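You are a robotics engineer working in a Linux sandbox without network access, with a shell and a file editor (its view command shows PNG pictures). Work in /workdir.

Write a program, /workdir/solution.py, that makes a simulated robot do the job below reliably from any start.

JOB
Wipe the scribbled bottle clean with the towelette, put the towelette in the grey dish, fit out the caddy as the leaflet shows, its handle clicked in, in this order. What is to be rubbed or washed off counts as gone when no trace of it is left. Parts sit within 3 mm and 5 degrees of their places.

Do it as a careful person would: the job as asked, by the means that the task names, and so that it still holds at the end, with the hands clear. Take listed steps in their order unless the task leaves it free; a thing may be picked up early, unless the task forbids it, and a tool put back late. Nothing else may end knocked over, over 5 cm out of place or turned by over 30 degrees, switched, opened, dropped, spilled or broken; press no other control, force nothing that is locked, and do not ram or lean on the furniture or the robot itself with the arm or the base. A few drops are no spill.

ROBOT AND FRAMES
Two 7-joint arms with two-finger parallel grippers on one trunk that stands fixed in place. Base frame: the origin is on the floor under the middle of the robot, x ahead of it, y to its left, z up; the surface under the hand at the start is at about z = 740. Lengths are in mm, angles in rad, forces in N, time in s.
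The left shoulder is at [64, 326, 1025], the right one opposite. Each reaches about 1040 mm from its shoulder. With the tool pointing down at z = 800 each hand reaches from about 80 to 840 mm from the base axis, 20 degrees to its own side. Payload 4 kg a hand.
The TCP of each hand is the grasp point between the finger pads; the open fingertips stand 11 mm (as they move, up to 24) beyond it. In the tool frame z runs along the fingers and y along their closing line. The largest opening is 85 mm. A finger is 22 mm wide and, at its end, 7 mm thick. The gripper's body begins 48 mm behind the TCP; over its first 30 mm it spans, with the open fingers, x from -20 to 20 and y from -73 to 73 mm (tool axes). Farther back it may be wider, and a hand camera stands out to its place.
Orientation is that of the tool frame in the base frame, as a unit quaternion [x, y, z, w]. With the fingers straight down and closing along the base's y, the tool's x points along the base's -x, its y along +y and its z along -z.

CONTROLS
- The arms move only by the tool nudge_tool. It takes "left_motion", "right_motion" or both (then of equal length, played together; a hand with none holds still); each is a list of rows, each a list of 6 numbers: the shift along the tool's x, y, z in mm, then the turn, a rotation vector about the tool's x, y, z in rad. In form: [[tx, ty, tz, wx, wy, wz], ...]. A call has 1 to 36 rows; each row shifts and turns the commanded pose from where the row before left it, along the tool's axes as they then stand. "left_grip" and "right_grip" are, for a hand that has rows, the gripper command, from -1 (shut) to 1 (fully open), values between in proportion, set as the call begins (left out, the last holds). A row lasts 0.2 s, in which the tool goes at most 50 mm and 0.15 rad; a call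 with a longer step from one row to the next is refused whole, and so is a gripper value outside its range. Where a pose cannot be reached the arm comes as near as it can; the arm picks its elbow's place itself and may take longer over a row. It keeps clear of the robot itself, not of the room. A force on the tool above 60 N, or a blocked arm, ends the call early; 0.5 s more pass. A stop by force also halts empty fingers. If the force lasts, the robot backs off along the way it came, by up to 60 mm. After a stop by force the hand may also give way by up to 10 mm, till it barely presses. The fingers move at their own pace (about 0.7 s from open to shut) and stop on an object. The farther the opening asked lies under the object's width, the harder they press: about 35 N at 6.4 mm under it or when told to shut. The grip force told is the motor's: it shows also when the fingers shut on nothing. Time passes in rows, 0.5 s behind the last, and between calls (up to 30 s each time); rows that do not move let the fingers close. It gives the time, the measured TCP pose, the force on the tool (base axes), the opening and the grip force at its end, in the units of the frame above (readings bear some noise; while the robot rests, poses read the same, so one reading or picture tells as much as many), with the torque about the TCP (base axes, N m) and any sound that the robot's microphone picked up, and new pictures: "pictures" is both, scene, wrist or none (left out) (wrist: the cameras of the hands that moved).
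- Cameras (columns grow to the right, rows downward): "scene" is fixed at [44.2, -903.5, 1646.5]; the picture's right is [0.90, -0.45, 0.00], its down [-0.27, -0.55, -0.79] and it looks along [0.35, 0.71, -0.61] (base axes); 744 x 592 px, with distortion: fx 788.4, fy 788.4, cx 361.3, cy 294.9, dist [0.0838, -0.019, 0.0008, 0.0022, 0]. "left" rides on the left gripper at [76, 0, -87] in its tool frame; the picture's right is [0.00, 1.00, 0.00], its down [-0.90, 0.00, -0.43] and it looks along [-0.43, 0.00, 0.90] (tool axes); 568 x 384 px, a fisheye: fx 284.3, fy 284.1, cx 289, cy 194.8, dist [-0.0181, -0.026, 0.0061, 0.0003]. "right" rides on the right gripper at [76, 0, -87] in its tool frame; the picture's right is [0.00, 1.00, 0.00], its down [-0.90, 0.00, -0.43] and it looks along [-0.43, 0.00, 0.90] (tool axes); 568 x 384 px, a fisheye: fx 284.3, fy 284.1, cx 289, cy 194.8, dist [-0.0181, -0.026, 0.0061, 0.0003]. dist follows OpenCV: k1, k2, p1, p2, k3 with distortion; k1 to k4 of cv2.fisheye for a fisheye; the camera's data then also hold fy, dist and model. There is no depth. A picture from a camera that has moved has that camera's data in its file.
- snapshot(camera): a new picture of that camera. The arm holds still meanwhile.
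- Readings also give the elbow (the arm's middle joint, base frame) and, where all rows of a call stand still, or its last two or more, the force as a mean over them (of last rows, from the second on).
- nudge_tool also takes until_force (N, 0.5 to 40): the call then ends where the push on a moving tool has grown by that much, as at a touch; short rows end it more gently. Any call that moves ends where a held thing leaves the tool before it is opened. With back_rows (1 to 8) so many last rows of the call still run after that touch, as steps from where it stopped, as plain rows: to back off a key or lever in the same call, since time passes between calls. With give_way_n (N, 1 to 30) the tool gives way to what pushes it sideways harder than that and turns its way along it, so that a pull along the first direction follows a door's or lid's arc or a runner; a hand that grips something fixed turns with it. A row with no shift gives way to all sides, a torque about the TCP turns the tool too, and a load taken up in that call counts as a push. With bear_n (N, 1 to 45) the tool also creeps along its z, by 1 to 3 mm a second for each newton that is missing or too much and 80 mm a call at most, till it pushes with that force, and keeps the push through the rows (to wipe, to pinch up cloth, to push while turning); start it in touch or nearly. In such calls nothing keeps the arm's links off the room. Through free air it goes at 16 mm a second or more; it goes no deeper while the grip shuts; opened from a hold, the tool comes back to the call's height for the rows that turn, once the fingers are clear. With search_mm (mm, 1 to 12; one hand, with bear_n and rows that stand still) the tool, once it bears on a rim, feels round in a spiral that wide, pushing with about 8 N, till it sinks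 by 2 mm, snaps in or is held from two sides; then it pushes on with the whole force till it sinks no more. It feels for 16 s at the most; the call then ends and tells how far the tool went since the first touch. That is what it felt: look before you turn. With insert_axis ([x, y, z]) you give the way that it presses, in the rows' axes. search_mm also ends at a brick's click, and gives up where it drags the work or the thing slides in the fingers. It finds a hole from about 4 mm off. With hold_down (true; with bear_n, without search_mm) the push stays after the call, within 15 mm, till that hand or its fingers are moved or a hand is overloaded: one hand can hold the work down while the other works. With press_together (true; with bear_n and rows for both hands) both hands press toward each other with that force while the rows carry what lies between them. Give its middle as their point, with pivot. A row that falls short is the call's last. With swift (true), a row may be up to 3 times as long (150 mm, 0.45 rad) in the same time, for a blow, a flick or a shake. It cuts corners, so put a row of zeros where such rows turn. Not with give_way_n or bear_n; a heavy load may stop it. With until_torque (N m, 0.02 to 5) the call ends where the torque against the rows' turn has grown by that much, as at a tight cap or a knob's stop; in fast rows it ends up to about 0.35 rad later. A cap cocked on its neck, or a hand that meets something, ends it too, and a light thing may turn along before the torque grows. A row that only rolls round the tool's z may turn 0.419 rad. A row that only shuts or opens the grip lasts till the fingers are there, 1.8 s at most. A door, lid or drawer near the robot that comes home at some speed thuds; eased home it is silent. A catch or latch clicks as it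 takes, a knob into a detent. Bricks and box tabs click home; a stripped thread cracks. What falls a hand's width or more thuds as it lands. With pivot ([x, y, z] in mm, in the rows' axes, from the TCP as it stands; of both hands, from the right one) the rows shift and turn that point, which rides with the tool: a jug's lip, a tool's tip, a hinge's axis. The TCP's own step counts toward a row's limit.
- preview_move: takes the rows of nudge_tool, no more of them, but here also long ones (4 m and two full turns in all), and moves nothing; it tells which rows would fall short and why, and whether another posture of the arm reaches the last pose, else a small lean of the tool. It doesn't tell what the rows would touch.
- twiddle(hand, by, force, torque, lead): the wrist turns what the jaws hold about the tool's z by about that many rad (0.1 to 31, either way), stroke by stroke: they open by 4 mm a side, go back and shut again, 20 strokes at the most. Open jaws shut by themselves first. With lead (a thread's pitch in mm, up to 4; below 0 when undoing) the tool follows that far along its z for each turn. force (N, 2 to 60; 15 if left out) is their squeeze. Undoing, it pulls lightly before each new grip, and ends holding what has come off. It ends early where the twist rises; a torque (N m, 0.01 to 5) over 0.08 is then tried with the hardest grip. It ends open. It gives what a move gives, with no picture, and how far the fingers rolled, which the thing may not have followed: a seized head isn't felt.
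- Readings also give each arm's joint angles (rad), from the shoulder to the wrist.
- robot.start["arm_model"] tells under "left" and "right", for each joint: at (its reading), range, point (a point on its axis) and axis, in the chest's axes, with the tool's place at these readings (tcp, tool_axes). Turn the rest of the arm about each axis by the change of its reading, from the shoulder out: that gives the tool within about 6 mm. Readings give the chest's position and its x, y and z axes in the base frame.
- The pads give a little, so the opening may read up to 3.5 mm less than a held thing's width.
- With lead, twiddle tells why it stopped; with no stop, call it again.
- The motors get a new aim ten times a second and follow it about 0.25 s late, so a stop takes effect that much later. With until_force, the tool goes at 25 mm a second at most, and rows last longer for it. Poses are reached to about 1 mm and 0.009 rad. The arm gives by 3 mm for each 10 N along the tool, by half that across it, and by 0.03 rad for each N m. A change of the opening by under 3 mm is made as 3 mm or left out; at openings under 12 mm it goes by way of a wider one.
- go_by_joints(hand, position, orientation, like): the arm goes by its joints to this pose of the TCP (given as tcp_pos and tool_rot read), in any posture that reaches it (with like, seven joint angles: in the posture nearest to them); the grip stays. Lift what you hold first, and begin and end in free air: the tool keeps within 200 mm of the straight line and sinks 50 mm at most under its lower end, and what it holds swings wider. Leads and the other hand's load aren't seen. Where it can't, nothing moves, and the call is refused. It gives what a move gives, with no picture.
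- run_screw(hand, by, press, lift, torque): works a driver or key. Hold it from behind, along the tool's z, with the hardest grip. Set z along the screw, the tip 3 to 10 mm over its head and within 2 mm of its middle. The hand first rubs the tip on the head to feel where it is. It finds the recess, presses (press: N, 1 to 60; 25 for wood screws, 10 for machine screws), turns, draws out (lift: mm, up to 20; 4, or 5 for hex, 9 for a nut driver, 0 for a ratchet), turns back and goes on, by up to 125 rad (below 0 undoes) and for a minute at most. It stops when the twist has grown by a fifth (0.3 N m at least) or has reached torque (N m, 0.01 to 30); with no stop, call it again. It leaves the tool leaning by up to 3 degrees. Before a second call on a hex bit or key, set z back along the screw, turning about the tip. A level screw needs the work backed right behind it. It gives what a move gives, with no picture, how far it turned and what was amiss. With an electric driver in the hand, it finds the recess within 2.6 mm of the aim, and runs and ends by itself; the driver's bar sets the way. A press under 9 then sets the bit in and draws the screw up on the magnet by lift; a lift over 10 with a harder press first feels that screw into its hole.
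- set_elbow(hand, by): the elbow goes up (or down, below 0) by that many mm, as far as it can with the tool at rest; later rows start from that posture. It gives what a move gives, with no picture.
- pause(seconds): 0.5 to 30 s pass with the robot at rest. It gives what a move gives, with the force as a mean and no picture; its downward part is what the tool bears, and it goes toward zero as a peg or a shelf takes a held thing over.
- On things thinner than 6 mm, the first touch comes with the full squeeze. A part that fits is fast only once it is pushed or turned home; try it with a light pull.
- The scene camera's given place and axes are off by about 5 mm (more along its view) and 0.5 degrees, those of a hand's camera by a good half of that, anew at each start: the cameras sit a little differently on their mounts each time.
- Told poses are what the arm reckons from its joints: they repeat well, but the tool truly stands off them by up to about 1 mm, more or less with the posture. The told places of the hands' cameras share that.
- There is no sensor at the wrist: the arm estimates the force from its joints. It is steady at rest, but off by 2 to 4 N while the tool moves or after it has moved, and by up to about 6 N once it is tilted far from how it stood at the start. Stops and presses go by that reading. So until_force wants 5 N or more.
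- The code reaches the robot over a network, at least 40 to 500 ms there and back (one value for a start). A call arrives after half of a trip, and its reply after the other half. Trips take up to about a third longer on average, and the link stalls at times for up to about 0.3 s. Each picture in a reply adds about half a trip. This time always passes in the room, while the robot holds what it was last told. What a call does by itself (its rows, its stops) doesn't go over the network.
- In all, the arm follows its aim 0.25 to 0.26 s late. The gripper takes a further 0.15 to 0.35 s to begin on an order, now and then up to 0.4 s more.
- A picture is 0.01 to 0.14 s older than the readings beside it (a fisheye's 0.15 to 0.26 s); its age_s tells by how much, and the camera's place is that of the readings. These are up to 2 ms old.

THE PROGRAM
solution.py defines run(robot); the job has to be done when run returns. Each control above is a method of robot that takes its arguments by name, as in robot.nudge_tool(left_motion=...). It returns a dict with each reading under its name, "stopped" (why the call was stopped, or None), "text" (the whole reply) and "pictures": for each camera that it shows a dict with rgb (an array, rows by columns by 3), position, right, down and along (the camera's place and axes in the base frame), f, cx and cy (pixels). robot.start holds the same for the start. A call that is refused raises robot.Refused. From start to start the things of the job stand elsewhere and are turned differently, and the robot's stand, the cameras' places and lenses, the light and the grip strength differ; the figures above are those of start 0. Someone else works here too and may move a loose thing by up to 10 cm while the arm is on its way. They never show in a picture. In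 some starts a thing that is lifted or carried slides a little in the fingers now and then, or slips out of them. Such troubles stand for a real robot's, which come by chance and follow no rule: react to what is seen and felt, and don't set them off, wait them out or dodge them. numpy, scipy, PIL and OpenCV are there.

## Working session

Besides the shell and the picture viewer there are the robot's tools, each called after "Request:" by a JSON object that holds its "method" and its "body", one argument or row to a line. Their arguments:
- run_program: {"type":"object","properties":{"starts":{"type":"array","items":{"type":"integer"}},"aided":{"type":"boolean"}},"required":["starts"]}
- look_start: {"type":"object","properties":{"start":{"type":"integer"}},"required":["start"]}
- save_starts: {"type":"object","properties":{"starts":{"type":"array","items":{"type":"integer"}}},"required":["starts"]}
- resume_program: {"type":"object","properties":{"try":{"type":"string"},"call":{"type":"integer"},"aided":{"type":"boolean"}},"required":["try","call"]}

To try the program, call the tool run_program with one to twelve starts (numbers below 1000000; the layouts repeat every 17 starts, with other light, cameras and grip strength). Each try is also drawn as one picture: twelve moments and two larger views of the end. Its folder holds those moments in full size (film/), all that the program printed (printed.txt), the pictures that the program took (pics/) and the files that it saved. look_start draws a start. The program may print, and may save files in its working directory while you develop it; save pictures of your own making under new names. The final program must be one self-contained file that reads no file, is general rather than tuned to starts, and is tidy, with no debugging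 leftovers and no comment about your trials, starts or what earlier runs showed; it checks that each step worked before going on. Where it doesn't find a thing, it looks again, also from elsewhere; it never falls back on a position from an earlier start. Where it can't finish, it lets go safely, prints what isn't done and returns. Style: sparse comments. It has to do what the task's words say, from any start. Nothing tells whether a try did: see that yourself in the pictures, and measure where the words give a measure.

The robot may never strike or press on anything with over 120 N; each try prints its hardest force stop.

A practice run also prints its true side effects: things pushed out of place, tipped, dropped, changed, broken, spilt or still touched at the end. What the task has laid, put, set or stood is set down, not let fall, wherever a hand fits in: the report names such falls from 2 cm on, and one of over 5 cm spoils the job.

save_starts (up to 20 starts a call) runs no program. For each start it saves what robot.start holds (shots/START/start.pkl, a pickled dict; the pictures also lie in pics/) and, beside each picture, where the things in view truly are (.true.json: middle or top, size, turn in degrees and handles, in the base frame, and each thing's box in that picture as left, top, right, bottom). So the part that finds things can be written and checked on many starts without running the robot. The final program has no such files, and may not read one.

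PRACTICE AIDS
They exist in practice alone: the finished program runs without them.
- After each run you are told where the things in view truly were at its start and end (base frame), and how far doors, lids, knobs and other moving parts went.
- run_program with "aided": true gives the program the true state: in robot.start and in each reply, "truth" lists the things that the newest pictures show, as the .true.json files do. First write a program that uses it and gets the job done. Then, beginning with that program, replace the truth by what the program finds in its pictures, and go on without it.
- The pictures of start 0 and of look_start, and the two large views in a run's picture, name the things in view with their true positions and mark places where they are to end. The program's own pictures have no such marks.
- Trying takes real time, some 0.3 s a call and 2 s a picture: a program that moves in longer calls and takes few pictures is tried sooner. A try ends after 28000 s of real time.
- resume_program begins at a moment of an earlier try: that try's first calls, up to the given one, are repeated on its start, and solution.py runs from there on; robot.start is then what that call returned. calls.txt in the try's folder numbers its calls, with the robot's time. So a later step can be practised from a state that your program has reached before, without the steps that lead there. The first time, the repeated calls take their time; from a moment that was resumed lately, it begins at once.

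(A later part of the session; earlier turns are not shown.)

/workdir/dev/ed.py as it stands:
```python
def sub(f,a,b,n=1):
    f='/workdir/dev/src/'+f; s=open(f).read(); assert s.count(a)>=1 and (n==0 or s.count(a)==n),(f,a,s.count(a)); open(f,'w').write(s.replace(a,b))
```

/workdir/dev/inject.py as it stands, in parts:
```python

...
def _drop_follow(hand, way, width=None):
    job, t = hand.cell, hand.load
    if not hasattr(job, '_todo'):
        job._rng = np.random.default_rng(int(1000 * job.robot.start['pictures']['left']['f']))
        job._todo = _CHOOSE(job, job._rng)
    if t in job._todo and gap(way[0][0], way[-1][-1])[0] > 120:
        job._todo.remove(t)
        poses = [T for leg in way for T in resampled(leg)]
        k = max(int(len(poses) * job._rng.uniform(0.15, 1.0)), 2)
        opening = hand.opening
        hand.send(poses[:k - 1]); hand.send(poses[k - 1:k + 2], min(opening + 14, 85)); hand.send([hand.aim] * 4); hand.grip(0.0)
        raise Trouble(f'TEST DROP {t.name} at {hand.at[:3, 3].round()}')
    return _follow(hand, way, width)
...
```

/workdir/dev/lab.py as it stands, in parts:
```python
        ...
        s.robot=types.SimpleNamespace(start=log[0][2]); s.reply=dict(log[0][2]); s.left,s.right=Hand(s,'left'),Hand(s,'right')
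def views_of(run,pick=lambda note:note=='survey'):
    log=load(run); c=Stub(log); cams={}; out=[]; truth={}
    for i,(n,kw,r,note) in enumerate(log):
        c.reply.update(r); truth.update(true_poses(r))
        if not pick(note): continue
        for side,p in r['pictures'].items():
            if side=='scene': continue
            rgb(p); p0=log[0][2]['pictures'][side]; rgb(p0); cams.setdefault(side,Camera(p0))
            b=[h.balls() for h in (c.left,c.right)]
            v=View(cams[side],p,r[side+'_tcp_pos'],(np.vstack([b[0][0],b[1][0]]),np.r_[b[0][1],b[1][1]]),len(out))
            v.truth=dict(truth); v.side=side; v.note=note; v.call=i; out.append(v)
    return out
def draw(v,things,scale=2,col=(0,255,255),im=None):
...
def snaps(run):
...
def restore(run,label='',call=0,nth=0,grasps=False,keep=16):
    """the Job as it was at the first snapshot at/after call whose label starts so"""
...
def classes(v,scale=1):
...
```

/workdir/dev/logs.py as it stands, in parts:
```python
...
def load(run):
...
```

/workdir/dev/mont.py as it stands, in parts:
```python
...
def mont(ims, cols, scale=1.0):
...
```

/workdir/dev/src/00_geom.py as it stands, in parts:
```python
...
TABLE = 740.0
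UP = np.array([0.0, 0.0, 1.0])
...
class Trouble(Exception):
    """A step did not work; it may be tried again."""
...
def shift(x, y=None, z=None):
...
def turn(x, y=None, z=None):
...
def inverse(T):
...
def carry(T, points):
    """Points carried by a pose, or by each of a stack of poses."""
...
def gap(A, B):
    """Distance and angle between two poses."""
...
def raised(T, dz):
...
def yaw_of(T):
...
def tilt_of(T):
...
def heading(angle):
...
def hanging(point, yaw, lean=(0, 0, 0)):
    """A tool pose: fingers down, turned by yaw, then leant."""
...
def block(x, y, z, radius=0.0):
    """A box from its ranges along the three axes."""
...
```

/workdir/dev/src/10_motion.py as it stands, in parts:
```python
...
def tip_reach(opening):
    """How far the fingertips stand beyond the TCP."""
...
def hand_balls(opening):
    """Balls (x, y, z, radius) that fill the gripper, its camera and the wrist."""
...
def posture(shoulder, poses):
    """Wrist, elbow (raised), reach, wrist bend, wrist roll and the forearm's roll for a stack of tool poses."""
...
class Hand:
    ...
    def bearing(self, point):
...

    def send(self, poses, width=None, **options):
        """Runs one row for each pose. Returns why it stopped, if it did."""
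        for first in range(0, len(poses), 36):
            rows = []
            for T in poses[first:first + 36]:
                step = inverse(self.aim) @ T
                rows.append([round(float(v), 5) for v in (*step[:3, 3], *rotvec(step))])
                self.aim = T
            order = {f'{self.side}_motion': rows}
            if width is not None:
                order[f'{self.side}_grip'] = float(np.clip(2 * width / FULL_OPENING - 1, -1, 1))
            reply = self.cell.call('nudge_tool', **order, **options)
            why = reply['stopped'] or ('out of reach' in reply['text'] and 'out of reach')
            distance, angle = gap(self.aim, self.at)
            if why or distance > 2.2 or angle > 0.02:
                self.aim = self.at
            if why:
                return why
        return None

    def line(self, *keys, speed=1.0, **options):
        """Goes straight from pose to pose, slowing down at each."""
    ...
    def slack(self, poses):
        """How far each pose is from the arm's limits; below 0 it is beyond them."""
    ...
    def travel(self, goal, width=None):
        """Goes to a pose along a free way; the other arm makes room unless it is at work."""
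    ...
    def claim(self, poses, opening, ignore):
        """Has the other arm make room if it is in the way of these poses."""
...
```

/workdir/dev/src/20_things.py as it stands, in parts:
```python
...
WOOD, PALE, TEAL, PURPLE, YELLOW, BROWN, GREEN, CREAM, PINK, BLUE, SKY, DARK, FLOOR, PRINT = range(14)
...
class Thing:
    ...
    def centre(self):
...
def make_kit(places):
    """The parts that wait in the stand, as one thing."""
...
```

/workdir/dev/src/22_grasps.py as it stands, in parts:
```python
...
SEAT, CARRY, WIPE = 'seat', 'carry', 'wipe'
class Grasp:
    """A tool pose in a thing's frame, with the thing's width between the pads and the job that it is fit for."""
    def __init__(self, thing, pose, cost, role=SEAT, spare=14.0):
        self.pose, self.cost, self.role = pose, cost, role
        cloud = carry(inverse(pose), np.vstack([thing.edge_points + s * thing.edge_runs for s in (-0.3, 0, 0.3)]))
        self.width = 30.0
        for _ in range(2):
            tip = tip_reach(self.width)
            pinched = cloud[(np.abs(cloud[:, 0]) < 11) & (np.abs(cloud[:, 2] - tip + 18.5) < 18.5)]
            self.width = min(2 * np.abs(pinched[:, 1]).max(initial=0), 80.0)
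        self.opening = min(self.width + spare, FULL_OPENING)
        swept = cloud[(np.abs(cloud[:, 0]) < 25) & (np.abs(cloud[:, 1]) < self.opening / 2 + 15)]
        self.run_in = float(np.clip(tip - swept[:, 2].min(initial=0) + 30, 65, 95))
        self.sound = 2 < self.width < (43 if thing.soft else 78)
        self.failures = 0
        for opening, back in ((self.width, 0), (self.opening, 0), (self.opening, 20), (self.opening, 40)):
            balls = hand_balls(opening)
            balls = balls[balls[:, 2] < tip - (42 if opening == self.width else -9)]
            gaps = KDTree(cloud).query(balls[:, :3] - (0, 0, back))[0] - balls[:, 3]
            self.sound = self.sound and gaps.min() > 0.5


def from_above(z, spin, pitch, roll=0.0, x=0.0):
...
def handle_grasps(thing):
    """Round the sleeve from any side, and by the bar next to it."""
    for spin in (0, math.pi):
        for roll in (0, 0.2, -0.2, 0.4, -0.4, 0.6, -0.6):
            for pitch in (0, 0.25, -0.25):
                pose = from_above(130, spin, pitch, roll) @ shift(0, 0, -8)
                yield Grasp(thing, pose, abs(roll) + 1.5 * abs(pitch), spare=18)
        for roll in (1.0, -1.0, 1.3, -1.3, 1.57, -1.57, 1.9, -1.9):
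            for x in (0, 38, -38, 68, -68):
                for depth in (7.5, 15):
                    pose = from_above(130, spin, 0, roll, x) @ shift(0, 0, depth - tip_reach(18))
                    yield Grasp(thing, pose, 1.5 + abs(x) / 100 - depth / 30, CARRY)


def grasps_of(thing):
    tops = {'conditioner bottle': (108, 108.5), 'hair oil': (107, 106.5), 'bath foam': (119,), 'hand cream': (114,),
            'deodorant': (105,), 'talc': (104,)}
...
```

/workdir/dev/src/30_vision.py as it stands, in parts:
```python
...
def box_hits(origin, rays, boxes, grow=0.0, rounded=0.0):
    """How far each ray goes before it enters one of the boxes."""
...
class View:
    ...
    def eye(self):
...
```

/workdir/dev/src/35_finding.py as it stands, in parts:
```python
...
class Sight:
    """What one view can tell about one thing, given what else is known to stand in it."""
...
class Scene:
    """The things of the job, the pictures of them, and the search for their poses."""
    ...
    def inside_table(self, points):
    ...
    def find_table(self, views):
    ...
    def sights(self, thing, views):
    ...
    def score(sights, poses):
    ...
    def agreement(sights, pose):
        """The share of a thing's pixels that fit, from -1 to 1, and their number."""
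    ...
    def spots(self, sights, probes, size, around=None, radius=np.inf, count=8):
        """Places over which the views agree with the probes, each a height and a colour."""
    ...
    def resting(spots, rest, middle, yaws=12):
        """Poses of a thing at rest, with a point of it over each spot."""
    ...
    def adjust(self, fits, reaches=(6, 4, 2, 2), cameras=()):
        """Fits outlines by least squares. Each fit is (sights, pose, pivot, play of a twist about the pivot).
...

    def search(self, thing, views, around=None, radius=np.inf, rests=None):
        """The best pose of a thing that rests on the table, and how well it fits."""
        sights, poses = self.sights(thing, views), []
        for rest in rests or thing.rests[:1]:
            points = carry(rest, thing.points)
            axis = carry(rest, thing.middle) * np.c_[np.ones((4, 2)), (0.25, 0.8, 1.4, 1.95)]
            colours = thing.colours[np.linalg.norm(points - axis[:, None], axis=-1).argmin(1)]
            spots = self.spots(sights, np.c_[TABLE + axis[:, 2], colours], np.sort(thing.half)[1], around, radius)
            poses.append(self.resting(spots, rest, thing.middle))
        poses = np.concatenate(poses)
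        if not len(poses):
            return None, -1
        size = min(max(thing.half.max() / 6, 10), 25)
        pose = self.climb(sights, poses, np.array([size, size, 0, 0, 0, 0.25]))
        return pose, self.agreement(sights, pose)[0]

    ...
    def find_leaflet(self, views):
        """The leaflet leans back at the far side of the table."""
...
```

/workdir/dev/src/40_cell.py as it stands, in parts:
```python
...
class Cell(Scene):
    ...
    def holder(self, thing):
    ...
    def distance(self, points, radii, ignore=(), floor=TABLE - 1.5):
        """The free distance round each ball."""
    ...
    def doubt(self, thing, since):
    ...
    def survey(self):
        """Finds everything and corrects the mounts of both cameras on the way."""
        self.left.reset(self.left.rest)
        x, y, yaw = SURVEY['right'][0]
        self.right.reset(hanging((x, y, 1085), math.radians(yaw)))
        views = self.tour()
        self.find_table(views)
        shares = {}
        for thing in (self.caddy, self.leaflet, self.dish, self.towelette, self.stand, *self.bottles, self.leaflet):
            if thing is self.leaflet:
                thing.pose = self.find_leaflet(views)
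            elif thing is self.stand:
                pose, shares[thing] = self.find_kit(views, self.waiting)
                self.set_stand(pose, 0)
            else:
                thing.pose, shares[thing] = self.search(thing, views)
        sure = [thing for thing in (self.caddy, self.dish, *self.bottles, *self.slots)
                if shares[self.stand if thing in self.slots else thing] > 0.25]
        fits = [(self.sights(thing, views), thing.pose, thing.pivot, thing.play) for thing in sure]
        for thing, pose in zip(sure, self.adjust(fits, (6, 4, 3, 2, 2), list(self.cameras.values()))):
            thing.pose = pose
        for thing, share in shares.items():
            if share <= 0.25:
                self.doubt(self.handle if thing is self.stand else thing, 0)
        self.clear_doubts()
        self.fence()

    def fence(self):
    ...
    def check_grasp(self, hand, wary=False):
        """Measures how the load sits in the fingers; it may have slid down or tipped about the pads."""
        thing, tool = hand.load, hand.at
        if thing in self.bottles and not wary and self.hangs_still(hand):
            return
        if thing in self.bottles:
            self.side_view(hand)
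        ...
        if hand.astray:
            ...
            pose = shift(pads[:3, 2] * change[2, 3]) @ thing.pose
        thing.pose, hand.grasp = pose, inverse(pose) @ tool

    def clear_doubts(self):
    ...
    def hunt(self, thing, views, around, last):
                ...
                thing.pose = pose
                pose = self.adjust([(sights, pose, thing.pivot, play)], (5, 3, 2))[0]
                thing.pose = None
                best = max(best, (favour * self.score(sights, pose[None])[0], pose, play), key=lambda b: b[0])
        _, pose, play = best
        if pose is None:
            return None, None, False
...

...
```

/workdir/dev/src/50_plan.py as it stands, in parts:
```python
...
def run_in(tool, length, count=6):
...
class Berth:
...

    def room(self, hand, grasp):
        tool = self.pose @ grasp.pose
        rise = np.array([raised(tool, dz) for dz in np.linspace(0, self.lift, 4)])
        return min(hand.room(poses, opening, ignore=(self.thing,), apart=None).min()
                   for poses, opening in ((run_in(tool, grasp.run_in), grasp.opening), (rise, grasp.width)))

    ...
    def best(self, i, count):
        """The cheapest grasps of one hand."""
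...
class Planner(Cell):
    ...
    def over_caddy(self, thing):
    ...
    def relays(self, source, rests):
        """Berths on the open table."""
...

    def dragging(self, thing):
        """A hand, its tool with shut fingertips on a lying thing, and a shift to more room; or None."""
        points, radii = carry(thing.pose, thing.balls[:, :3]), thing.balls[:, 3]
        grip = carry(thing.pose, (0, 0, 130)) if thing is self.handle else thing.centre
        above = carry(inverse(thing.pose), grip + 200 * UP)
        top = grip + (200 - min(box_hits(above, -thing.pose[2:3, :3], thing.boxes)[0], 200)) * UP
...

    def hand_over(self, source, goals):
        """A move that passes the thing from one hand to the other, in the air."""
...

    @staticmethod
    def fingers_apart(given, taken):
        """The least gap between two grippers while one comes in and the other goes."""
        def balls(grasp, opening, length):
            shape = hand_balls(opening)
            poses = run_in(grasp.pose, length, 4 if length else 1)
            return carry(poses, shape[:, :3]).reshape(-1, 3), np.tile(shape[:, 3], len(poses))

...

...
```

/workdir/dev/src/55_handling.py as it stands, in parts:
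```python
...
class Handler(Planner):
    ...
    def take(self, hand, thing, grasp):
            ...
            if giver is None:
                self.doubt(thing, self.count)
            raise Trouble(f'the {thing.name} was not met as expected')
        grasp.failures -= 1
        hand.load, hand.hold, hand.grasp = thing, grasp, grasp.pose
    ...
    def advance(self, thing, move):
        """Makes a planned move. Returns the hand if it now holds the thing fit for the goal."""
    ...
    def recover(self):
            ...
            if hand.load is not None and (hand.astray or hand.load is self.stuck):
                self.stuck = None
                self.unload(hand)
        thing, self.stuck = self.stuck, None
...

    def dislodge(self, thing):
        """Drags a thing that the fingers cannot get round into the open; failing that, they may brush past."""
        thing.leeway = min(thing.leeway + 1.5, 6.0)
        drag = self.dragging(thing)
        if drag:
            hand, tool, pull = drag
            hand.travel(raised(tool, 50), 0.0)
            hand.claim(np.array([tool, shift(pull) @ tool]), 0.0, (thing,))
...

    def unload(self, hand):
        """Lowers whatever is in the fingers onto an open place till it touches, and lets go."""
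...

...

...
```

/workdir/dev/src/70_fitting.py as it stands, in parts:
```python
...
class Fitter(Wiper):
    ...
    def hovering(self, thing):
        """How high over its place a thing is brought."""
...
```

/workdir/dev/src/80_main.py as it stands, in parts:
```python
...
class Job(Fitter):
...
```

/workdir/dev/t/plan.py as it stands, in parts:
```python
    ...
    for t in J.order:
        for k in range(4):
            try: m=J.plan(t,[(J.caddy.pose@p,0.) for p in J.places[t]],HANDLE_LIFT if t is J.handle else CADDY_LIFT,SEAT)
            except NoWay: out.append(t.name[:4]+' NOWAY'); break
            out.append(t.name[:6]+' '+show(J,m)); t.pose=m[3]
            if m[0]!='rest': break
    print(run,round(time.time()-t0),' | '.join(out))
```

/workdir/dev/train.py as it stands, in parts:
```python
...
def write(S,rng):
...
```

```bash
cd /workdir/dev; python3 - <<'E'
from ed import sub
# tab side
sub('35_finding.py',"""    def search(self, thing, views,""","""    def tab_checked(self, sights, pose):
        \"\"\"A divider's pose, turned over if its tab shows at the other long edge.\"\"\"
        poses = np.array([pose, pose @ shift(0, 0, 56) @ turn(math.pi, 0, 0)])
        return poses[(self.score(sights, poses) + (40, 0)).argmax()]

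    def search(self, thing, views,""")
sub('40_cell.py',"""                pose = self.adjust([(sights, pose, thing.pivot, play)], (5, 3, 2))[0]
                thing.pose = None
""","""                pose = self.adjust([(sights, pose, thing.pivot, play)], (5, 3, 2))[0]
                if thing in self.dividers and tilt_of(pose) > 0.3:
                    pose = self.adjust([(sights, self.tab_checked(sights, pose), thing.pivot, play)], (3, 2))[0]
                thing.pose = None
""")
sub('40_cell.py',"""        thing.pose, hand.grasp = pose, inverse(pose) @ tool
""","""        if thing in self.dividers and hand.hold.role == CARRY:
            pose = self.tab_checked(sights, pose)
        thing.pose, hand.grasp = pose, inverse(pose) @ tool
""")
sub('40_cell.py',"""        self.stuck = None
""","""        self.stuck = self.in_the_way = None
""")
# legs
sub('22_grasps.py','''    """Round the sleeve from any side, and by the bar next to it."""''','''    """Round the sleeve from any side, by the bar next to it, and by a leg when it lies flat."""''')
sub('22_grasps.py',"""                    yield Grasp(thing, pose, 1.5 + abs(x) / 100 - depth / 30, CARRY)
""","""                    yield Grasp(thing, pose, 1.5 + abs(x) / 100 - depth / 30, CARRY)
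        for x, z, side, pitch in itertools.product((124.5, -124.5), (45, 80), (1, -1), (0, 0.45, -0.45)):
            pose = shift(x, 0, z) @ turn(side * math.pi / 2, 0, 0) @ from_above(0, spin + math.pi / 2, pitch)
            yield Grasp(thing, pose @ shift(0, 0, 5.5 - 10 * abs(pitch) - tip_reach(12)), 3 + abs(pitch), CARRY)
""")
# blockers
sub('50_plan.py',"""    def room(self, hand, grasp):
        tool = self.pose @ grasp.pose
        rise = np.array([raised(tool, dz) for dz in np.linspace(0, self.lift, 4)])
        return min(hand.room(poses, opening, ignore=(self.thing,), apart=None).min()
""","""    def room(self, hand, grasp, absent=()):
        tool = self.pose @ grasp.pose
        rise = np.array([raised(tool, dz) for dz in np.linspace(0, self.lift, 4)])
        return min(hand.room(poses, opening, ignore=(self.thing, *absent), apart=None).min()
""")
sub('50_plan.py',"""    def dragging(self, thing):
        \"\"\"A hand, its tool with shut fingertips on a lying thing, and a shift to more room; or None.\"\"\"
        points, radii = carry(thing.pose, thing.balls[:, :3]), thing.balls[:, 3]
        grip = carry(thing.pose, (0, 0, 130)) if thing is self.handle else thing.centre
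""","""    def blocker(self, thing):
        \"\"\"The neighbour that most keeps the fingers from a thing and can be put aside, or None.\"\"\"
        source, points = self.source(thing), carry(thing.pose, thing.balls[:, :3])
        near = [other for other in (*self.bottles, *self.slots)
                if other is not thing and not self.holder(other) and (other in self.bottles or other not in self.fitted)
                and other.distance(carry(inverse(other.pose), points)).min() < 130]
        choices = [(self.hands[i], source.grasps[j]) for i, j in np.argwhere(np.isfinite(source.cost))]
        choices = [choice for choice in choices if source.room(*choice, near) > -thing.leeway - 1]

        def room(*absent):
            return max((min(source.room(*choice, absent), 3) for choice in choices), default=0)

        gains = {other: room(other) - room() for other in near}
        for other in sorted(near, key=gains.get, reverse=True):
            if gains[other] > 2 and self.aside(self.source(other), other.rests[:1]):
                return other
        return None

    def dragging(self, thing):
        \"\"\"A hand, its tool with shut fingertips on a lying thing, and a shift to more room; or None.\"\"\"
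        grips = [(0, 0, 130), (124.5, 0, 70), (-124.5, 0, 70)] if thing is self.handle else [thing.middle]
        grips += [(s * (thing.half[0] - 20), 0, 28) for s in (1, -1) if thing in self.dividers]
        return next(filter(None, (self.dragging_at(thing, carry(thing.pose, grip)) for grip in grips)), None)

    def dragging_at(self, thing, grip):
        points, radii = carry(thing.pose, thing.balls[:, :3]), thing.balls[:, 3]
""")
sub('55_handling.py','''        """Drags a thing that the fingers cannot get round into the open; failing that, they may brush past."""
        thing.leeway = min(thing.leeway + 1.5, 6.0)
        drag = self.dragging(thing)
        if drag:
''','''        """Gets a thing that the fingers cannot get round into the open; failing that, they may brush past."""
        thing.leeway = min(thing.leeway + 1.5, 6.0)
        drag = self.dragging(thing)
        if not drag or thing.leeway > 3:
            self.in_the_way = self.blocker(thing)
        if drag and not self.in_the_way:
''')
sub('55_handling.py','''    def unload(self, hand):''','''    def clear_way(self):
        """Puts aside what keeps the fingers from another thing."""
        thing = self.in_the_way
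        if thing is not None:
            aside = self.aside(self.source(thing), thing.rests[:1])
            if aside:
                _, i, j, berth = aside
                self.advance(thing, ('rest', self.hands[i], berth.grasps[j], berth.pose, None))
            elif self.holder(thing):
                self.unload(self.holder(thing))
            self.in_the_way = None
            self.clear_doubts()

    def unload(self, hand):''')
sub('80_main.py',"""                self.clear_doubts()
""","""                self.clear_doubts()
                self.clear_way()
""")
sub('55_handling.py','''    @staticmethod
    def close_on(hand, grasp):
        """Fingers that reach for something flat slide along the table as they close."""
        tips = hand_balls(grasp.width)
        low = (carry(hand.aim, tips[:, :3])[:, 2] - tips[:, 3]).min() - TABLE
        if low < 2.5 and hand.aim[2, 2] < -0.8:
''','''    def close_on(self, hand, grasp):
        """Fingers that reach for something flat slide along what it lies on as they close."""
        tips = hand_balls(grasp.width)
        under = carry(hand.aim, tips[:, :3]) - np.outer(tips[:, 3] + 2.5, UP)
        if self.distance(under, np.zeros(len(under)), (*self.bottles, *self.slots), TABLE).min() < 0 and hand.aim[2, 2] < -0.8:
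''')
E
cat > t/block.py <<'E'
import sys; sys.path.insert(0,"/workdir/dev")
from lab import *
for a in sys.argv[1:]:
    run,name=a.split(':')
    log,sn,shots=snaps(run)
    n=[s[0] for s in sn if s[1].startswith('plan')][-1]
    J=restore(run,'plan',n,keep=2,grasps=True)
    t=[t for t in J.things if t.name.startswith(name)][0]; t.leeway=1.5
    def plan():
        try:
            m=J.plan(t,[(J.caddy.pose@p,0.) for p in J.places[t]],J.hovering(t),SEAT); return (m[0],m[1].side,m[2].cost,m[3][:3,3].round())
        except NoWay: return 'noway'
    t0=time.time(); print(run,'flip',gap(J.tab_checked(J.sights(t,J.views),t.pose),t.pose)[1]>1 if t in J.dividers else '', plan())
    for k in range(3):
        d=J.dragging(t); b=J.blocker(t); print('  drag',d and (d[0].side,d[2]),'blocker',b and b.name,round(time.time()-t0))
        if b:
            _,i,j,berth=J.aside(J.source(b),b.rests[:1]); b.pose=berth.pose; J.waiting=[w for w in J.waiting if w is not b]
            print('  aside',i,berth.grasps[j].cost,b.centre.round(),'then',plan())
        if not b or plan()!='noway': break
E
python3 t/block.py 020_start125:long 020_start126:long 020_start127:long 020_start130:long 020_start129:handle 020_start133:long;  cat /tmp/find.txt | cut -c1-200 | grep -v agree | grep '[a-z]'
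```

```text
020_start125 flip False noway
  drag ('left', array([-173.21, -100.  ,    0.  ])) blocker None 10
020_start126 flip False noway
  drag ('left', array([  -0., -220.,    0.])) blocker None 6
020_start127 flip False noway
  drag None blocker None 5
020_start130 flip True noway
  drag ('right', array([ 91.92, -91.92,   0.  ])) blocker None 6
020_start129 flip  noway
  drag ('left', array([28.98,  7.76,  0.  ])) blocker None 1
020_start133 flip True ('pass', 'right', 2, array([464., -26., 905.]))
  drag None blocker None 0
Traceback (most recent call last):
  File "/workdir/dev/t/find.py", line 19, in <module>
    t0=time.time(); S,T,A,vs,cams=surveyed(run)
  File "/workdir/dev/t/find.py", line 4, in surveyed
    vs=views_of(run); T=vs[-1].truth; S=Scene(); S.views=vs; S.count=len(vs)
IndexError: list index out of range
```

```bash
cd /workdir/dev; cat > /tmp/d.py <<'E'
import sys; sys.path.insert(0,"/workdir/dev")
from lab import *
log=load('018_start100'); print([e[3] for e in log[:24]])
for run in ('020_start125','020_start127','020_start129'):
    log,sn,shots=snaps(run)
    n=[s[0] for s in sn if s[1].startswith('plan')][-1]
    J=restore(run,'plan',n,keep=2,grasps=True)
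    t=J.handle if '129' in run else J.dividers[0]; t.leeway=1.5
    src=J.source(t); print(run,len(t.grasps),np.isfinite(src.cost).sum(1), J.walls[-1])
    for absent in ((),(J.handle,),(J.dividers[1],),(J.handle,J.dividers[1]),(J.handle,J.dividers[1],J.stand)):
        r=sorted([(round(src.room(J.hands[i],src.grasps[j],absent),1),int(j)) for i,j in np.argwhere(np.isfinite(src.cost))],reverse=True)[:4]
        print('  ',[a.name for a in absent],[(float(a),b) for a,b in r])
    if t is not J.handle:
        s=J.source(J.handle); print('  handle source',[(j,J.handle.grasps[j].cost) for j in s.best(0,60) if J.handle.grasps[j].role==CARRY][:8], len(J.relays(s,J.handle.rests)), J.aside(s,J.handle.rests))
E
python3 /tmp/d.py
```

```text
['', 'survey ', 'survey ', 'survey ', 'survey ', 'survey ', 'survey ', 'survey ', 'survey ', 'survey ', 'survey ', 'survey ', 'survey ', 'survey ', 'survey ', 'survey ', 'survey ', 'survey ', 'survey ', 'survey ', 'find_scribble ', 'find_scribble ', 'find_scribble ', 'find_scribble ']
020_start125 74 [20  2] (array([1463.67,    0.  , 1000.  ]), array([ 536.33, 1500.  , 1000.  ]), 0.0)
   [] [(-9.6, 61), (-9.6, 25), (-11.4, 57), (-11.4, 56)]
   ['handle'] [(-0.7, 72), (-0.7, 68), (-0.7, 36), (-0.7, 32)]
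   ['first short divider'] [(-9.6, 61), (-9.6, 25), (-11.4, 57), (-11.4, 56)]
   ['handle', 'first short divider'] [(-0.7, 72), (-0.7, 68), (-0.7, 36), (-0.7, 32)]
   ['handle', 'first short divider', 'stand'] [(24.8, 72), (24.8, 68), (24.8, 36), (24.8, 32)]
  handle source [] 1 None
020_start127 74 [0 0] (array([1539.08,    0.  , 1000.  ]), array([ 460.92, 1500.  , 1000.  ]), 0.0)
   [] []
   ['handle'] []
   ['first short divider'] []
   ['handle', 'first short divider'] []
   ['handle', 'first short divider', 'stand'] []
  handle source [] 0 None
020_start129 202 [0 0] (array([1545.17,    0.  , 1000.  ]), array([ 454.83, 1500.  , 1000.  ]), 0.0)
   [] []
   ['handle'] []
   ['first short divider'] []
   ['handle', 'first short divider'] []
   ['handle', 'first short divider', 'stand'] []
```

```bash
cd /workdir/dev; sed -i "s/pick=lambda note:note=='survey'/pick=lambda note:note.strip()=='survey'/" lab.py; (python3 t/find.py $(ls -d ../runs/0{18,19,20}_*/log.pkl | cut -d/ -f3) > /tmp/find.txt 2>&1 &) ; cat > /tmp/d.py <<'E'
import sys; sys.path.insert(0,"/workdir/dev")
from lab import *
run='020_start129'
log,sn,shots=snaps(run)
n=[s[0] for s in sn if s[1].startswith('plan')][-1]
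J=restore(run,'plan',n,keep=2,grasps=True)
t=J.handle
for g in handle_grasps(t):
    T=t.pose@g.pose
    if g.cost>=3 and T[2,2]<0: print(g.sound,round(g.width,1),T[:3,3].round(),T[:3,2],J.left.slack(T[None]),[x.round(2) for x in posture(J.left.shoulder,T[None])[2:]], J.left.room(T[None],g.opening,ignore=(t,),apart=None))
E
python3 /tmp/d.py | cut -c1-200
```

```text
False 0.0 [845. 297. 768.] [ 0.01 -0.   -1.  ] [-0.56] [array([784.73]), array([1.61]), array([-3.09]), array([0.])] [4.26]
False 80.0 [856. 297. 770.] [-0.43 -0.01 -0.9 ] [-2.] [array([928.53]), array([2.03]), array([-3.09]), array([0.03])] [-8.53]
False 80.0 [835. 297. 770.] [ 0.44  0.   -0.9 ] [-0.18] [array([638.81]), array([0.54]), array([-3.03]), array([0.05])] [17.72]
False 0.0 [880. 297. 768.] [ 0.01 -0.   -1.  ] [-0.91] [array([819.62]), array([1.61]), array([-3.09]), array([0.])] [-2.29]
False 80.0 [891. 297. 771.] [-0.43 -0.01 -0.9 ] [-2.34] [array([963.48]), array([2.03]), array([-3.09]), array([0.02])] [-16.38]
False 80.0 [870. 297. 770.] [ 0.44  0.   -0.9 ] [-0.2] [array([673.72]), array([0.66]), array([-3.05]), array([0.04])] [3.98]
False 0.0 [842. 546. 767.] [ 0.01 -0.   -1.  ] [-0.81] [array([809.9]), array([1.61]), array([2.89]), array([0.01])] [-45.45]
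False 80.0 [852. 546. 770.] [-0.43 -0.01 -0.9 ] [-2.21] [array([949.89]), array([2.01]), array([2.9]), array([0.1])] [-60.62]
False 80.0 [831. 545. 769.] [ 0.44  0.   -0.9 ] [0.16] [array([669.49]), array([0.68]), array([2.69]), array([0.22])] [-59.85]
False 0.0 [877. 546. 768.] [ 0.01 -0.   -1.  ] [-1.15] [array([843.75]), array([1.61]), array([2.9]), array([0.01])] [-45.09]
False 80.0 [887. 546. 770.] [-0.43 -0.01 -0.9 ] [-2.55] [array([984.09]), array([2.02]), array([2.91]), array([0.1])] [-61.12]
False 80.0 [866. 546. 770.] [ 0.44  0.   -0.9 ] [0.1] [array([702.88]), array([0.82]), array([2.75]), array([0.18])] [-60.35]
False 0.0 [845. 297. 768.] [ 0.01 -0.   -1.  ] [-0.56] [array([784.73]), array([1.61]), array([0.06]), array([0.])] [4.26]
False 80.0 [835. 297. 770.] [ 0.44  0.   -0.9 ] [0.23] [array([638.81]), array([0.54]), array([0.11]), array([0.05])] [17.72]
False 80.0 [856. 297. 770.] [-0.43 -0.01 -0.9 ] [-2.] [array([928.53]), array([2.03]), array([0.05]), array([0.03])] [-34.35]
False 0.0 [880. 297. 768.] [ 0.01 -0.   -1.  ] [-0.91] [array([819.62]), array([1.61]), array([0.05]), array([0.])] [-5.76]
False 80.0 [870. 297. 770.] [ 0.44  0.   -0.9 ] [0.36] [array([673.72]), array([0.66]), array([0.09]), array([0.04])] [3.98]
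False 80.0 [891. 297. 771.] [-0.43 -0.01 -0.9 ] [-2.34] [array([963.48]), array([2.03]), array([0.05]), array([0.02])] [-31.94]
False 0.0 [842. 546. 767.] [ 0.01 -0.   -1.  ] [-0.81] [array([809.9]), array([1.61]), array([-0.26]), array([0.01])] [-45.45]
False 80.0 [831. 545. 769.] [ 0.44  0.   -0.9 ] [0.35] [array([669.49]), array([0.68]), array([-0.45]), array([0.22])] [-59.85]
False 80.0 [852. 546. 770.] [-0.43 -0.01 -0.9 ] [-2.21] [array([949.89]), array([2.01]), array([-0.24]), array([0.1])] [-60.62]
False 0.0 [877. 546. 768.] [ 0.01 -0.   -1.  ] [-1.15] [array([843.75]), array([1.61]), array([-0.25]), array([0.01])] [-45.09]
False 80.0 [866. 546. 770.] [ 0.44  0.   -0.9 ] [0.26] [array([702.88]), array([0.82]), array([-0.39]), array([0.18])] [-60.35]
False 80.0 [887. 546. 770.] [-0.43 -0.01 -0.9 ] [-2.55] [array([984.09]), array([2.02]), array([-0.23]), array([0.1])] [-61.12]
```

```bash
cd /workdir/dev; python3 - <<'E'
from ed import sub
sub('22_grasps.py',"""            pinched = cloud[(np.abs(cloud[:, 0]) < 11) & (np.abs(cloud[:, 2] - tip + 18.5) < 18.5)]
""","""            pinched = cloud[(np.abs(cloud - (0, 0, tip - 18.5)) < (11, 60, 18.5)).all(1)]
""")
s=open('src/50_plan.py').read()
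a=s.index("    def dragging(self, thing):"); b=s.index("    def hand_over(self")
s=s[:a]+'''    def pulls(self, thing):
        """Shifts along the table that bring a lying thing to more room or nearer, the best first."""
        points, radii, options = carry(thing.pose, thing.balls[:, :3]), thing.balls[:, 3], []
        for way in map(heading, np.arange(24) * math.pi / 12 + yaw_of(thing.pose)):
            least = min(self.distance(points, radii, (thing,), 0.0).min(), 0) - 3
            for pull in np.arange(10, 241, 10)[:, None] * way:
                free = self.distance(points + pull, radii, (thing,), 0.0)
                if free.min() < least or self.inside_table(points + pull).min() < 30:
                    break
                spot = (thing.centre + pull)[:2]
                reach = min(np.linalg.norm(spot - hand.shoulder[:2]) for hand in self.hands)
                cost = 0.04 * np.linalg.norm(pull) + 0.03 * np.linalg.norm(spot - (480, 0)) + 0.3 * max(reach - 660, 0)
                cost += 4 * self.random.random() - np.minimum(free, 45).mean() - min(free.min(), 30) / 2
                options += [(cost, pull)] * (np.linalg.norm(pull) > 15)
        return [pull for _, pull in sorted(options, key=lambda option: option[0])]

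    def presses(self, thing):
        """Hands and tools with shut fingertips on top of a lying thing."""
        grips = [(0, 0, 130), (124.5, 0, 70), (-124.5, 0, 70)] if thing is self.handle else [thing.middle]
        grips += [(s * (thing.half[0] - 15), 0, z) for s in (1, -1) for z in (28, 12, 44) if thing in self.dividers]
        for grip in carry(thing.pose, grips):
            above = carry(inverse(thing.pose), grip + 200 * UP)
            top = grip + (200 - min(box_hits(above, -thing.pose[2:3, :3], thing.boxes)[0], 200)) * UP
            for hand in self.hands:
                leans = [size * heading(hand.bearing(top) - math.pi / 2 + side)
                         for size, side in ((0, 0), (-0.25, 0), *itertools.product((0.3, 0.6, 0.9), (0, 0.8, -0.8)))]
                for lean, k in itertools.product(leans, range(8)):
                    tool = hanging(top, k * math.pi / 4, lean) @ shift(0, 0, -tip_reach(0))
                    tool[2, 3] += 9 * np.linalg.norm(tool[2, :2])
                    if hand.load is None and top[2] < TABLE + 65 and self.free_to_press(hand, tool, thing):
                        yield hand, tool

    @staticmethod
    def free_to_press(hand, tool, thing):
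        poses = run_in(raised(tool, 8), 50, 2)
        return hand.slack(poses).min() > 0.03 and hand.room(poses, 0.0, ignore=(thing,), apart=None).min() > 3

    def dragging(self, thing):
        """A hand, its tool pressing on a lying thing, and the shift to drag it by; or None."""
        presses = list(self.presses(thing))
        for pull in self.pulls(thing)[:40]:
            for hand, tool in presses:
                if all(self.free_to_press(hand, shift(t * pull) @ tool, thing) for t in (1, 0.5, 0.25, 0.75)):
                    return hand, tool, pull
        return None

'''+s[b:]
open('src/50_plan.py','w').write(s)
s=open('src/55_handling.py').read()
a=s.index("            hand.travel(raised(tool, 50), 0.0)"); b=s.index("        self.doubt(thing, self.count)\n\n    def clear_way")
s=s[:a]+'''            back, down = shift(0, 0, -50), (-tool[2, :3]).tolist()
            hand.travel(raised(tool, 8) @ back, 0.0)
            hand.claim(np.array([tool, shift(pull) @ tool]), 0.0, (thing,))
            if hand.line(raised(tool, 8), raised(tool, -10), speed=0.3, until_force=6):
                hand.send([hand.aim] * 3, bear_n=8, insert_axis=down)
                hand.line(shift(pull) @ hand.aim, speed=0.15, bear_n=8, insert_axis=down)
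                thing.pose = shift((hand.at - tool)[:3, 3] * (1, 1, 0)) @ thing.pose
            clear = raised(hand.aim, 8 + max(tool[2, 3] - hand.aim[2, 3], 0))
            hand.line(clear, clear @ back, speed=0.5)
'''+s[b:]
open('src/55_handling.py','w').write(s)
s=open('t/block.py').read()
a=s.index("    for k in range(3):")
s=s[:a]+'''    for k in range(4):
        if plan()!='noway': print('  ->',plan()); break
        d=J.dragging(t); print('  drag',d and (d[0].side,d[1][:3,2],d[2].round()),round(time.time()-t0))
        if not d: break
        t.pose=shift(d[2])@t.pose
        if (J.stand.distance(carry(inverse(J.stand.pose),carry(t.pose,t.balls[:,:3])))>6).mean()>0.9: t.pose=raised(t.pose,741.5-t.centre[2])
'''
open('t/block.py','w').write(s)
E
grep -n "def hanging" -A6 src/00_geom.py; grep -n "leans(" src/*; python3 t/block.py 020_start125:long 020_start126:long 020_start127:long 020_start130:long 020_start129:handle
```

```text
129:def hanging(point, yaw, lean=(0, 0, 0)):
130-    """A tool pose: fingers down, turned by yaw, then leant."""
131-    return shift(point) @ turn(lean) @ turn(0, 0, yaw) @ DOWN
132-
133-
134-def box_distance(points, box):
135-    """Signed distance to a box (middle, half sizes, radius of its upright edges)."""
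src/10_motion.py:122:    def leans(self, point):
020_start125 flip False nowayTraceback (most recent call last):
  File "/workdir/dev/t/block.py", line 16, in <module>
    d=J.dragging(t); print('  drag',d and (d[0].side,d[1][:3,2],d[2].round()),round(time.time()-t0))
  File "/workdir/dev/src/50_plan.py", line 264, in dragging
    for pull in self.pulls(thing)[:40]:
                ~~~~~~~~~~^^^^^^^
  File "/workdir/dev/src/50_plan.py", line 237, in pulls
    options += [(cost, pull)] * (np.linalg.norm(pull) > 15)
               ~~~~~~~~~~~~~~~^~~~~~~~~~~~~~~~~~~~~~~~~~~~~
TypeError: can't multiply sequence by non-int of type 'numpy.bool'
```

```bash
cd /workdir/dev; python3 - <<'E'
from ed import sub
sub('50_plan.py',"""                options += [(cost, pull)] * (np.linalg.norm(pull) > 15)
""","""                if np.linalg.norm(pull) > 15:
                    options.append((cost, pull))
""")
s=open('src/10_motion.py').read()
a=s.index("    def leans(self, point):"); b=s.index("    def send(self")
open('src/10_motion.py','w').write(s[:a]+s[b:])
E
python3 t/block.py 020_start125:long 020_start126:long 020_start127:long 020_start130:long 020_start129:handle;  cat /tmp/find.txt | cut -c1-200 | grep -v agree | grep '[a-z]'
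```

```text
020_start125 flip False noway
  drag ('left', array([ 0.,  0., -1.]), array([-162.,  -99.,    0.])) 5
  drag ('left', array([ 0.,  0., -1.]), array([   3., -130.,    0.])) 7
  drag ('left', array([ 0.,  0., -1.]), array([ -5., -19.,   0.])) 8
  drag ('left', array([ 0.,  0., -1.]), array([ 5., 19.,  0.])) 10
020_start126 flip False noway
  drag ('left', array([ 0.29,  0.05, -0.96]), array([ -10., -240.,    0.])) 2
  -> ('pass', 'left', 1.73, array([515., 219., 861.]))
020_start127 flip False noway
  drag ('left', array([ 0.28,  0.09, -0.96]), array([-172.,   55.,    0.])) 1
  -> ('pass', 'left', 1.73, array([428.,  72., 779.]))
020_start130 flip True noway
  drag ('left', array([ 0.29, -0.06, -0.96]), array([-152., -185.,    0.])) 3
  -> ('pass', 'left', 1.73, array([524., 155., 779.]))
020_start129 flip  ('pass', 'left', 3.45, array([435.,  66., 834.]))
  -> ('pass', 'left', 3.45, array([ 609., -125.,  792.]))
```

```bash
cd /workdir/dev; python3 - <<'E'
from ed import sub
sub('50_plan.py',"""        points, radii, options = carry(thing.pose, thing.balls[:, :3]), thing.balls[:, 3], []
""","""        points, radii = carry(thing.pose, thing.balls[:, :3]) + 3 * UP, np.maximum(thing.balls[:, 3], 4)
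        least, options = np.minimum(self.distance(points, radii, (thing,), 0.0), 0) - 1.5, []
""")
sub('50_plan.py',"""            least = min(self.distance(points, radii, (thing,), 0.0).min(), 0) - 3
            for pull in np.arange(10, 241, 10)[:, None] * way:
""","""            for pull in np.arange(7, 250, 7)[:, None] * way:
""")
sub('50_plan.py',"if free.min() < least or","if (free < least).any() or")
sub('50_plan.py',"self.pulls(thing)[:40]","self.pulls(thing)[:60]")
s=open('t/block.py').read()
s=s.replace("t.pose=raised(t.pose,741.5-t.centre[2])","t.pose=J.resting([t.centre[:2]],turn(0,0,yaw_of(t.pose))@t.rests[0],t.middle,1)[0]")
s=s.replace("d[2].round()),","d[2].round(),carry(inverse(J.stand.pose),t.centre+d[2]).round()),")
open('t/block.py','w').write(s)
E
python3 t/block.py 020_start125:long 020_start126:long 020_start127:long 020_start130:long;  cat /tmp/find.txt | cut -c1-200 | grep -v agree | grep '[a-z]'; grep -c agree /tmp/find.txt
```

```text
020_start125 flip False noway
  drag ('left', array([ 0.38,  0.42, -0.83]), array([-20., -37.,   0.]), array([49., 23., 32.])) 2
  -> ('pass', 'left', np.float64(1.9475), array([438., 116., 836.]))
020_start126 flip False noway
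  drag ('left', array([ 0.29,  0.05, -0.96]), array([-30., -47.,   0.]), array([84., 20., 25.])) 2
  -> ('pass', 'left', np.float64(1.5975000000000001), array([495.,  -9., 840.]))
020_start127 flip False noway
  drag ('left', array([ 0.29,  0.05, -0.96]), array([-28.,   1.,   0.]), array([-0., 25., 26.])) 2
  drag ('left', array([ 0.29,  0.05, -0.96]), array([ -3., -63.,   0.]), array([63., 25., 26.])) 4
  -> ('pass', 'left', np.float64(1.5975000000000001), array([459.,  43., 783.]))
020_start130 flip True noway
  drag ('left', array([ 0.56,  0.54, -0.62]), array([48., -8.,  0.]), array([ 1., 79., 26.])) 3
  drag ('right', array([ 0.08,  0.78, -0.62]), array([ 45., -63.,   0.]), array([ 56., 134.,  26.])) 5
  -> ('pass', 'left', np.float64(1.9475), array([355.,  40., 820.]))
0
```

```bash
cd /workdir/dev; python3 - <<'E'
from ed import sub
sub('55_handling.py',"""                self.doubt(thing, self.count)
            raise Trouble(f'the {thing.name} was not met as expected')""","""                self.doubt(thing, self.count)
            else:
                giver.astray, giver.wary = giver.wary, True
            raise Trouble(f'the {thing.name} was not met as expected')""")
s=open('inject.py').read()
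s=s.replace("np.random.default_rng(int(1000 * job.robot.start['pictures']['left']['f']))","np.random.default_rng(int(job.robot.start['pictures']['left']['rgb'].sum()))").replace("uniform(0.15, 1.0)","uniform(0.05, 1.0)")
open('inject.py','w').write(s)
open('onlyparts.py','w').write('''
# ---- practice only: dividers and handle alone
def _CHOOSE(job, rng):
    return [job.handle, *job.dividers]
def _next_part(job):
    job.reviewed = True
    open_ = [t for t in (*job.dividers, job.handle) if t not in job.fitted]
    return ([t for t in open_ if job.holder(t)] + [t for t in open_[::-1] if t not in job.waiting and job.over_caddy(t)] + open_ + [None])[0]
Job.next_thing = _next_part
''')
E
cat build.sh nowipe.py; grep -n "for _n in\|_wrap\|'take'" hook.py | head; sleep 200; cat /tmp/find.txt | cut -c1-200 | grep -v agree | grep '[a-z]'; grep -c agree /tmp/find.txt
```

```text
#!/bin/sh
# build.sh final | dev [patch files]
cd /workdir/dev
if [ "$1" = final ]; then cat src/*.py > ../solution.py; else shift; cat src/*.py devlog.py "$@" hook.py > ../solution.py; fi
python3 -m py_compile ../solution.py && rm -rf ../__pycache__ && wc -l ../solution.py
Job.wipe = Job.put_towelette_away = lambda job: True
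_LIMIT = [560]
    leafl[-4.5,16.4,1.8]
    leafl[-2.7,13.3,1.0]
    hair[-1.1,1.2,-48.3]
    towel[0.5,13.8,-0.0] hair[-0.6,0.3,23.4]
    leafl[-6.3,18.1,-2.2] stand[273.7,-391.1,-164.9] handl[156.8,-374.2,15.1] long[234.8,-385.8,15.1] first[313.7,-397.5,15.1] secon[391.7,-409.1,15.1]
    leafl[1.9,16.4,1.5]
    stand[3.6,1.3,1.2]
    leafl[0.8,14.8,2.0]
    leafl[-1.3,16.1,2.1]
    leafl[-1.6,12.1,1.8]
    leafl[-2.3,14.4,2.5]
    stand[3.4,1.6,-0.4] hair[-0.6,0.3,-47.1]
    leafl[-0.6,12.0,1.6]
    stand[3.8,1.6,0.9]
    leafl[1.3,13.3,1.4]
    stand[3.8,1.3,0.6]
    hair[0.3,-0.4,-28.5]
    leafl[3.6,13.0,1.1]
    leafl[-0.5,16.8,1.7]
    stand[0.2,-3.8,1.3]
    leafl[-0.5,17.2,2.1]
leaflet mean [ 0.19 10.69  1.26] sd [2.53 5.57 1.25] max [ 6.31 18.09  3.87]
caddy mean [ 0.19 -0.07 -0.  ] sd [0.51 0.61 0.32] max [1.1  1.52 0.52]
dish mean [ 0.3  -0.23  0.03] sd [0.6  0.66 0.15] max [1.6  1.69 0.53]
stand mean [  8.66 -10.87  -4.45] sd [44.83 64.29 27.13] max [273.75 391.15 164.89]
towelette mean [1.01 5.84 0.  ] sd [2.24 3.24 0.  ] max [ 6.4  13.78  0.  ]
handle mean [  4.88 -10.53   0.55] sd [25.68 61.48  2.48] max [156.76 374.22  15.11]
long divider mean [  7.34 -10.75   0.51] sd [38.44 63.41  2.49] max [234.75 385.84  15.11]
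first short divider mean [  9.39 -11.02   0.5 ] sd [51.45 65.32  2.49] max [313.75 397.46  15.11]
second short divider mean [ 11.29 -11.69   0.53] sd [64.31 67.18  2.48] max [391.74 409.08  15.11]
conditioner bottle mean [ 0.19 -0.18 -0.19] sd [0.56 0.6  0.85] max [1.64 1.39 1.76]
hair oil mean [ 0.12 -0.02 -2.5 ] sd [ 0.66  0.59 12.62] max [ 1.68  1.64 48.27]
bath foam mean [0.03 0.01 0.04] sd [0.5  0.62 0.56] max [1.23 1.56 1.17]
hand cream mean [ 0.18 -0.11  0.26] sd [0.68 0.57 0.73] max [1.83 1.46 1.98]
deodorant mean [0.19 0.01 0.17] sd [0.79 0.63 1.37] max [2.55 1.86 3.18]
talc mean [0.35 0.05 0.  ] sd [0.68 0.64 0.  ] max [1.8  1.77 0.  ]
36
```

```bash
cd /workdir/dev; grep -B1 "stand\[273" /tmp/find.txt | cut -c1-200; grep agree /tmp/find.txt | awk '{print $1,$4,$5,$6,$7,$8,$9,$10,$11,$12,$13}' | python3 -c "
import sys,numpy as np
R=[l.split() for l in sys.stdin]; A=np.array([[float(x) for x in r[1:]] for r in R]); print(A.min(0)); print(np.sort(A,0)[1]); print(np.median(A,0))"; r=$(grep -B1 "stand\[273" /tmp/find.txt | head -1 | cut -d' ' -f1); head -12 ../runs/$r/out.txt
```

```text
018_start107 5 agree 0.88 0.79 0.95 0.07 0.58 0.48 0.59 0.74 0.71 0.77 cam [-1.6 -0.3 -0.2  0.1 -0.  -0.2] [ 4.8  0.  -5.9 -0.3  0.3  0. ]
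    leafl[-6.3,18.1,-2.2] stand[273.7,-391.1,-164.9] handl[156.8,-374.2,15.1] long[234.8,-385.8,15.1] first[313.7,-397.5,15.1] secon[391.7,-409.1,15.1]
[0.88 0.79 0.8  0.07 0.33 0.24 0.44 0.34 0.64 0.36]
[0.92 0.84 0.95 0.52 0.42 0.41 0.46 0.34 0.66 0.38]
[0.95  0.9   0.98  0.79  0.545 0.6   0.61  0.7   0.76  0.745]
[1] survey 
 [20] doubt handle ->
 [20] locate handle
  [22] hunt handle -> [712 407 746] True
  = -> [712 407 816] y-106 t0 ERR [-0.6 1 0.5] 0.2 t0
= -> 
    leaflet [872.  88. 872.] y-92 t0 ERR [-11.2  13.3  -0.5] -2.0 t0
    caddy [552. 110. 775.] y-88 t0 ERR [-1.   0.1  0.1] 0.1 t0
    dish [412. 390. 751.] y-90 t0 ERR [-1.4  0.2  0.1] 0.3 t0
    stand [654. 423. 752.] y-106 t0 ERR [-1.6  1.3  0. ] 0.2 t0
    towelette [408. 132. 743.] y-81 t0 ERR [ 4.5 13.2 -2. ] -80.8 tNone
    handle [712. 407. 816.] y-106 t0 ERR [-0.6  1.   0.5] 0.2 t0
```

```bash
cd /workdir/dev; cat > /tmp/d.py <<'E'
import sys; sys.path.insert(0,"/workdir/dev"); sys.path.insert(0,"/workdir/dev/t")
from lab import *
for run in ['018_start107','018_start106','018_start108','020_start132']:
    vs=views_of(run); T=vs[-1].truth; S=Scene(); S.views=vs; S.count=len(vs); S.find_table(vs)
    for t in (S.caddy,S.leaflet,S.dish,S.towelette):
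        t.pose=S.find_leaflet(vs) if t is S.leaflet else S.search(t,vs)[0]
    kit=make_kit(S.slots); others=[t for t in S.things if t is not S.stand and t not in S.slots]
    sights=[Sight(v,kit,others) for v in vs]
    sp=S.spots(sights,[(TABLE+136,PALE)],24,count=30); true=carry(T['handle'],(0,0,130))[:2]
    print(run,np.linalg.norm(sp-true,axis=1).round())
    print('  true score',S.score(sights,T['stand'][None]),S.agreement(sights,T['stand']))
    poses=S.resting(sp[:12],np.eye(4),carry(S.slots[S.handle],(0,0,130)),48); sc=S.score(sights,poses); o=np.argsort(-sc)[:20]
    print('  ',[(int(sc[k]),int(np.linalg.norm(poses[k][:2,3]-T['stand'][:2,3]))) for k in o])
    if '107' in run: cv2.imwrite('/tmp/a.png',mont([classes(v) for v in vs[4:]]+[draw(v,[],1) for v in vs[4:]],4,0.8))
E
python3 /tmp/d.py
```

```text
018_start107 [ 26. 497.  92. 509. 326. 547. 288. 383. 396. 277. 408. 349. 207. 298. 278. 257. 319. 288. 818. 109. 331. 370. 724. 145. 310. 149. 648. 145. 628. 244.]
  true score [-230.52] (np.float64(-0.01544815752567772), np.float64(14922.362867086755))
   [(-1770, 482), (-1789, 486), (-2125, 478), (-2168, 472), (-2170, 423), (-2185, 431), (-2291, 415), (-2310, 467), (-2324, 488), (-2373, 438), (-2534, 490), (-2620, 407), (-2631, 460), (-2641, 453), (-2670, 446), (-2905, 491), (-2953, 263), (-2982, 275), (-2989, 526), (-3026, 283)]
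018_start106 [122.  30. 377. 248. 315. 354. 328. 384. 140. 434. 587. 601. 555. 286. 429. 598. 360. 421. 855. 874. 678. 605. 485. 928. 549. 157. 675. 859. 707. 791.]
  true score [15073.42] (np.float64(0.7927963819931276), np.float64(19012.973628229913))
   [(5630, 27), (3762, 19), (2842, 34), (936, 6), (469, 13), (239, 11), (-599, 42), (-1395, 485), (-1406, 6), (-1435, 4), (-1531, 480), (-1537, 6), (-1626, 393), (-1641, 474), (-1647, 14), (-1647, 489), (-1653, 21), (-1707, 468), (-1764, 498), (-1765, 495)]
018_start108 [ 17.  32. 559. 491. 345. 343.  97. 338.  65. 115.  96. 346. 591. 560. 233. 433. 334. 240. 103. 653. 679. 770. 852. 793. 268. 811. 700. 738. 226. 833.]
  true score [14205.14] (np.float64(0.8136507188538478), np.float64(17458.51934215897))
   [(9441, 17), (4979, 31), (3228, 9), (-320, 25), (-536, 23), (-1862, 354), (-1999, 362), (-2070, 370), (-2151, 391), (-2178, 399), (-2231, 347), (-2244, 378), (-2253, 39), (-2285, 390), (-2422, 339), (-2468, 423), (-2494, 337), (-2505, 398), (-2512, 392), (-2537, 426)]
020_start132 [ 36. 526. 140.  89. 766. 630. 221. 244. 271. 425. 469. 268. 268. 635. 380. 199. 882. 890. 571. 701. 303. 599. 104. 806. 284. 645. 907. 863. 167. 360.]
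  true score [8347.84] (np.float64(0.6568075690547692), np.float64(12709.723199951404))
   [(608, 38), (361, 30), (-1726, 347), (-1752, 344), (-1775, 339), (-1807, 334), (-1845, 463), (-1863, 437), (-1955, 413), (-1974, 429), (-2046, 421), (-2090, 329), (-2129, 406), (-2136, 444), (-2145, 350), (-2184, 455), (-2203, 386), (-2207, 392), (-2274, 448), (-2281, 399)]
```

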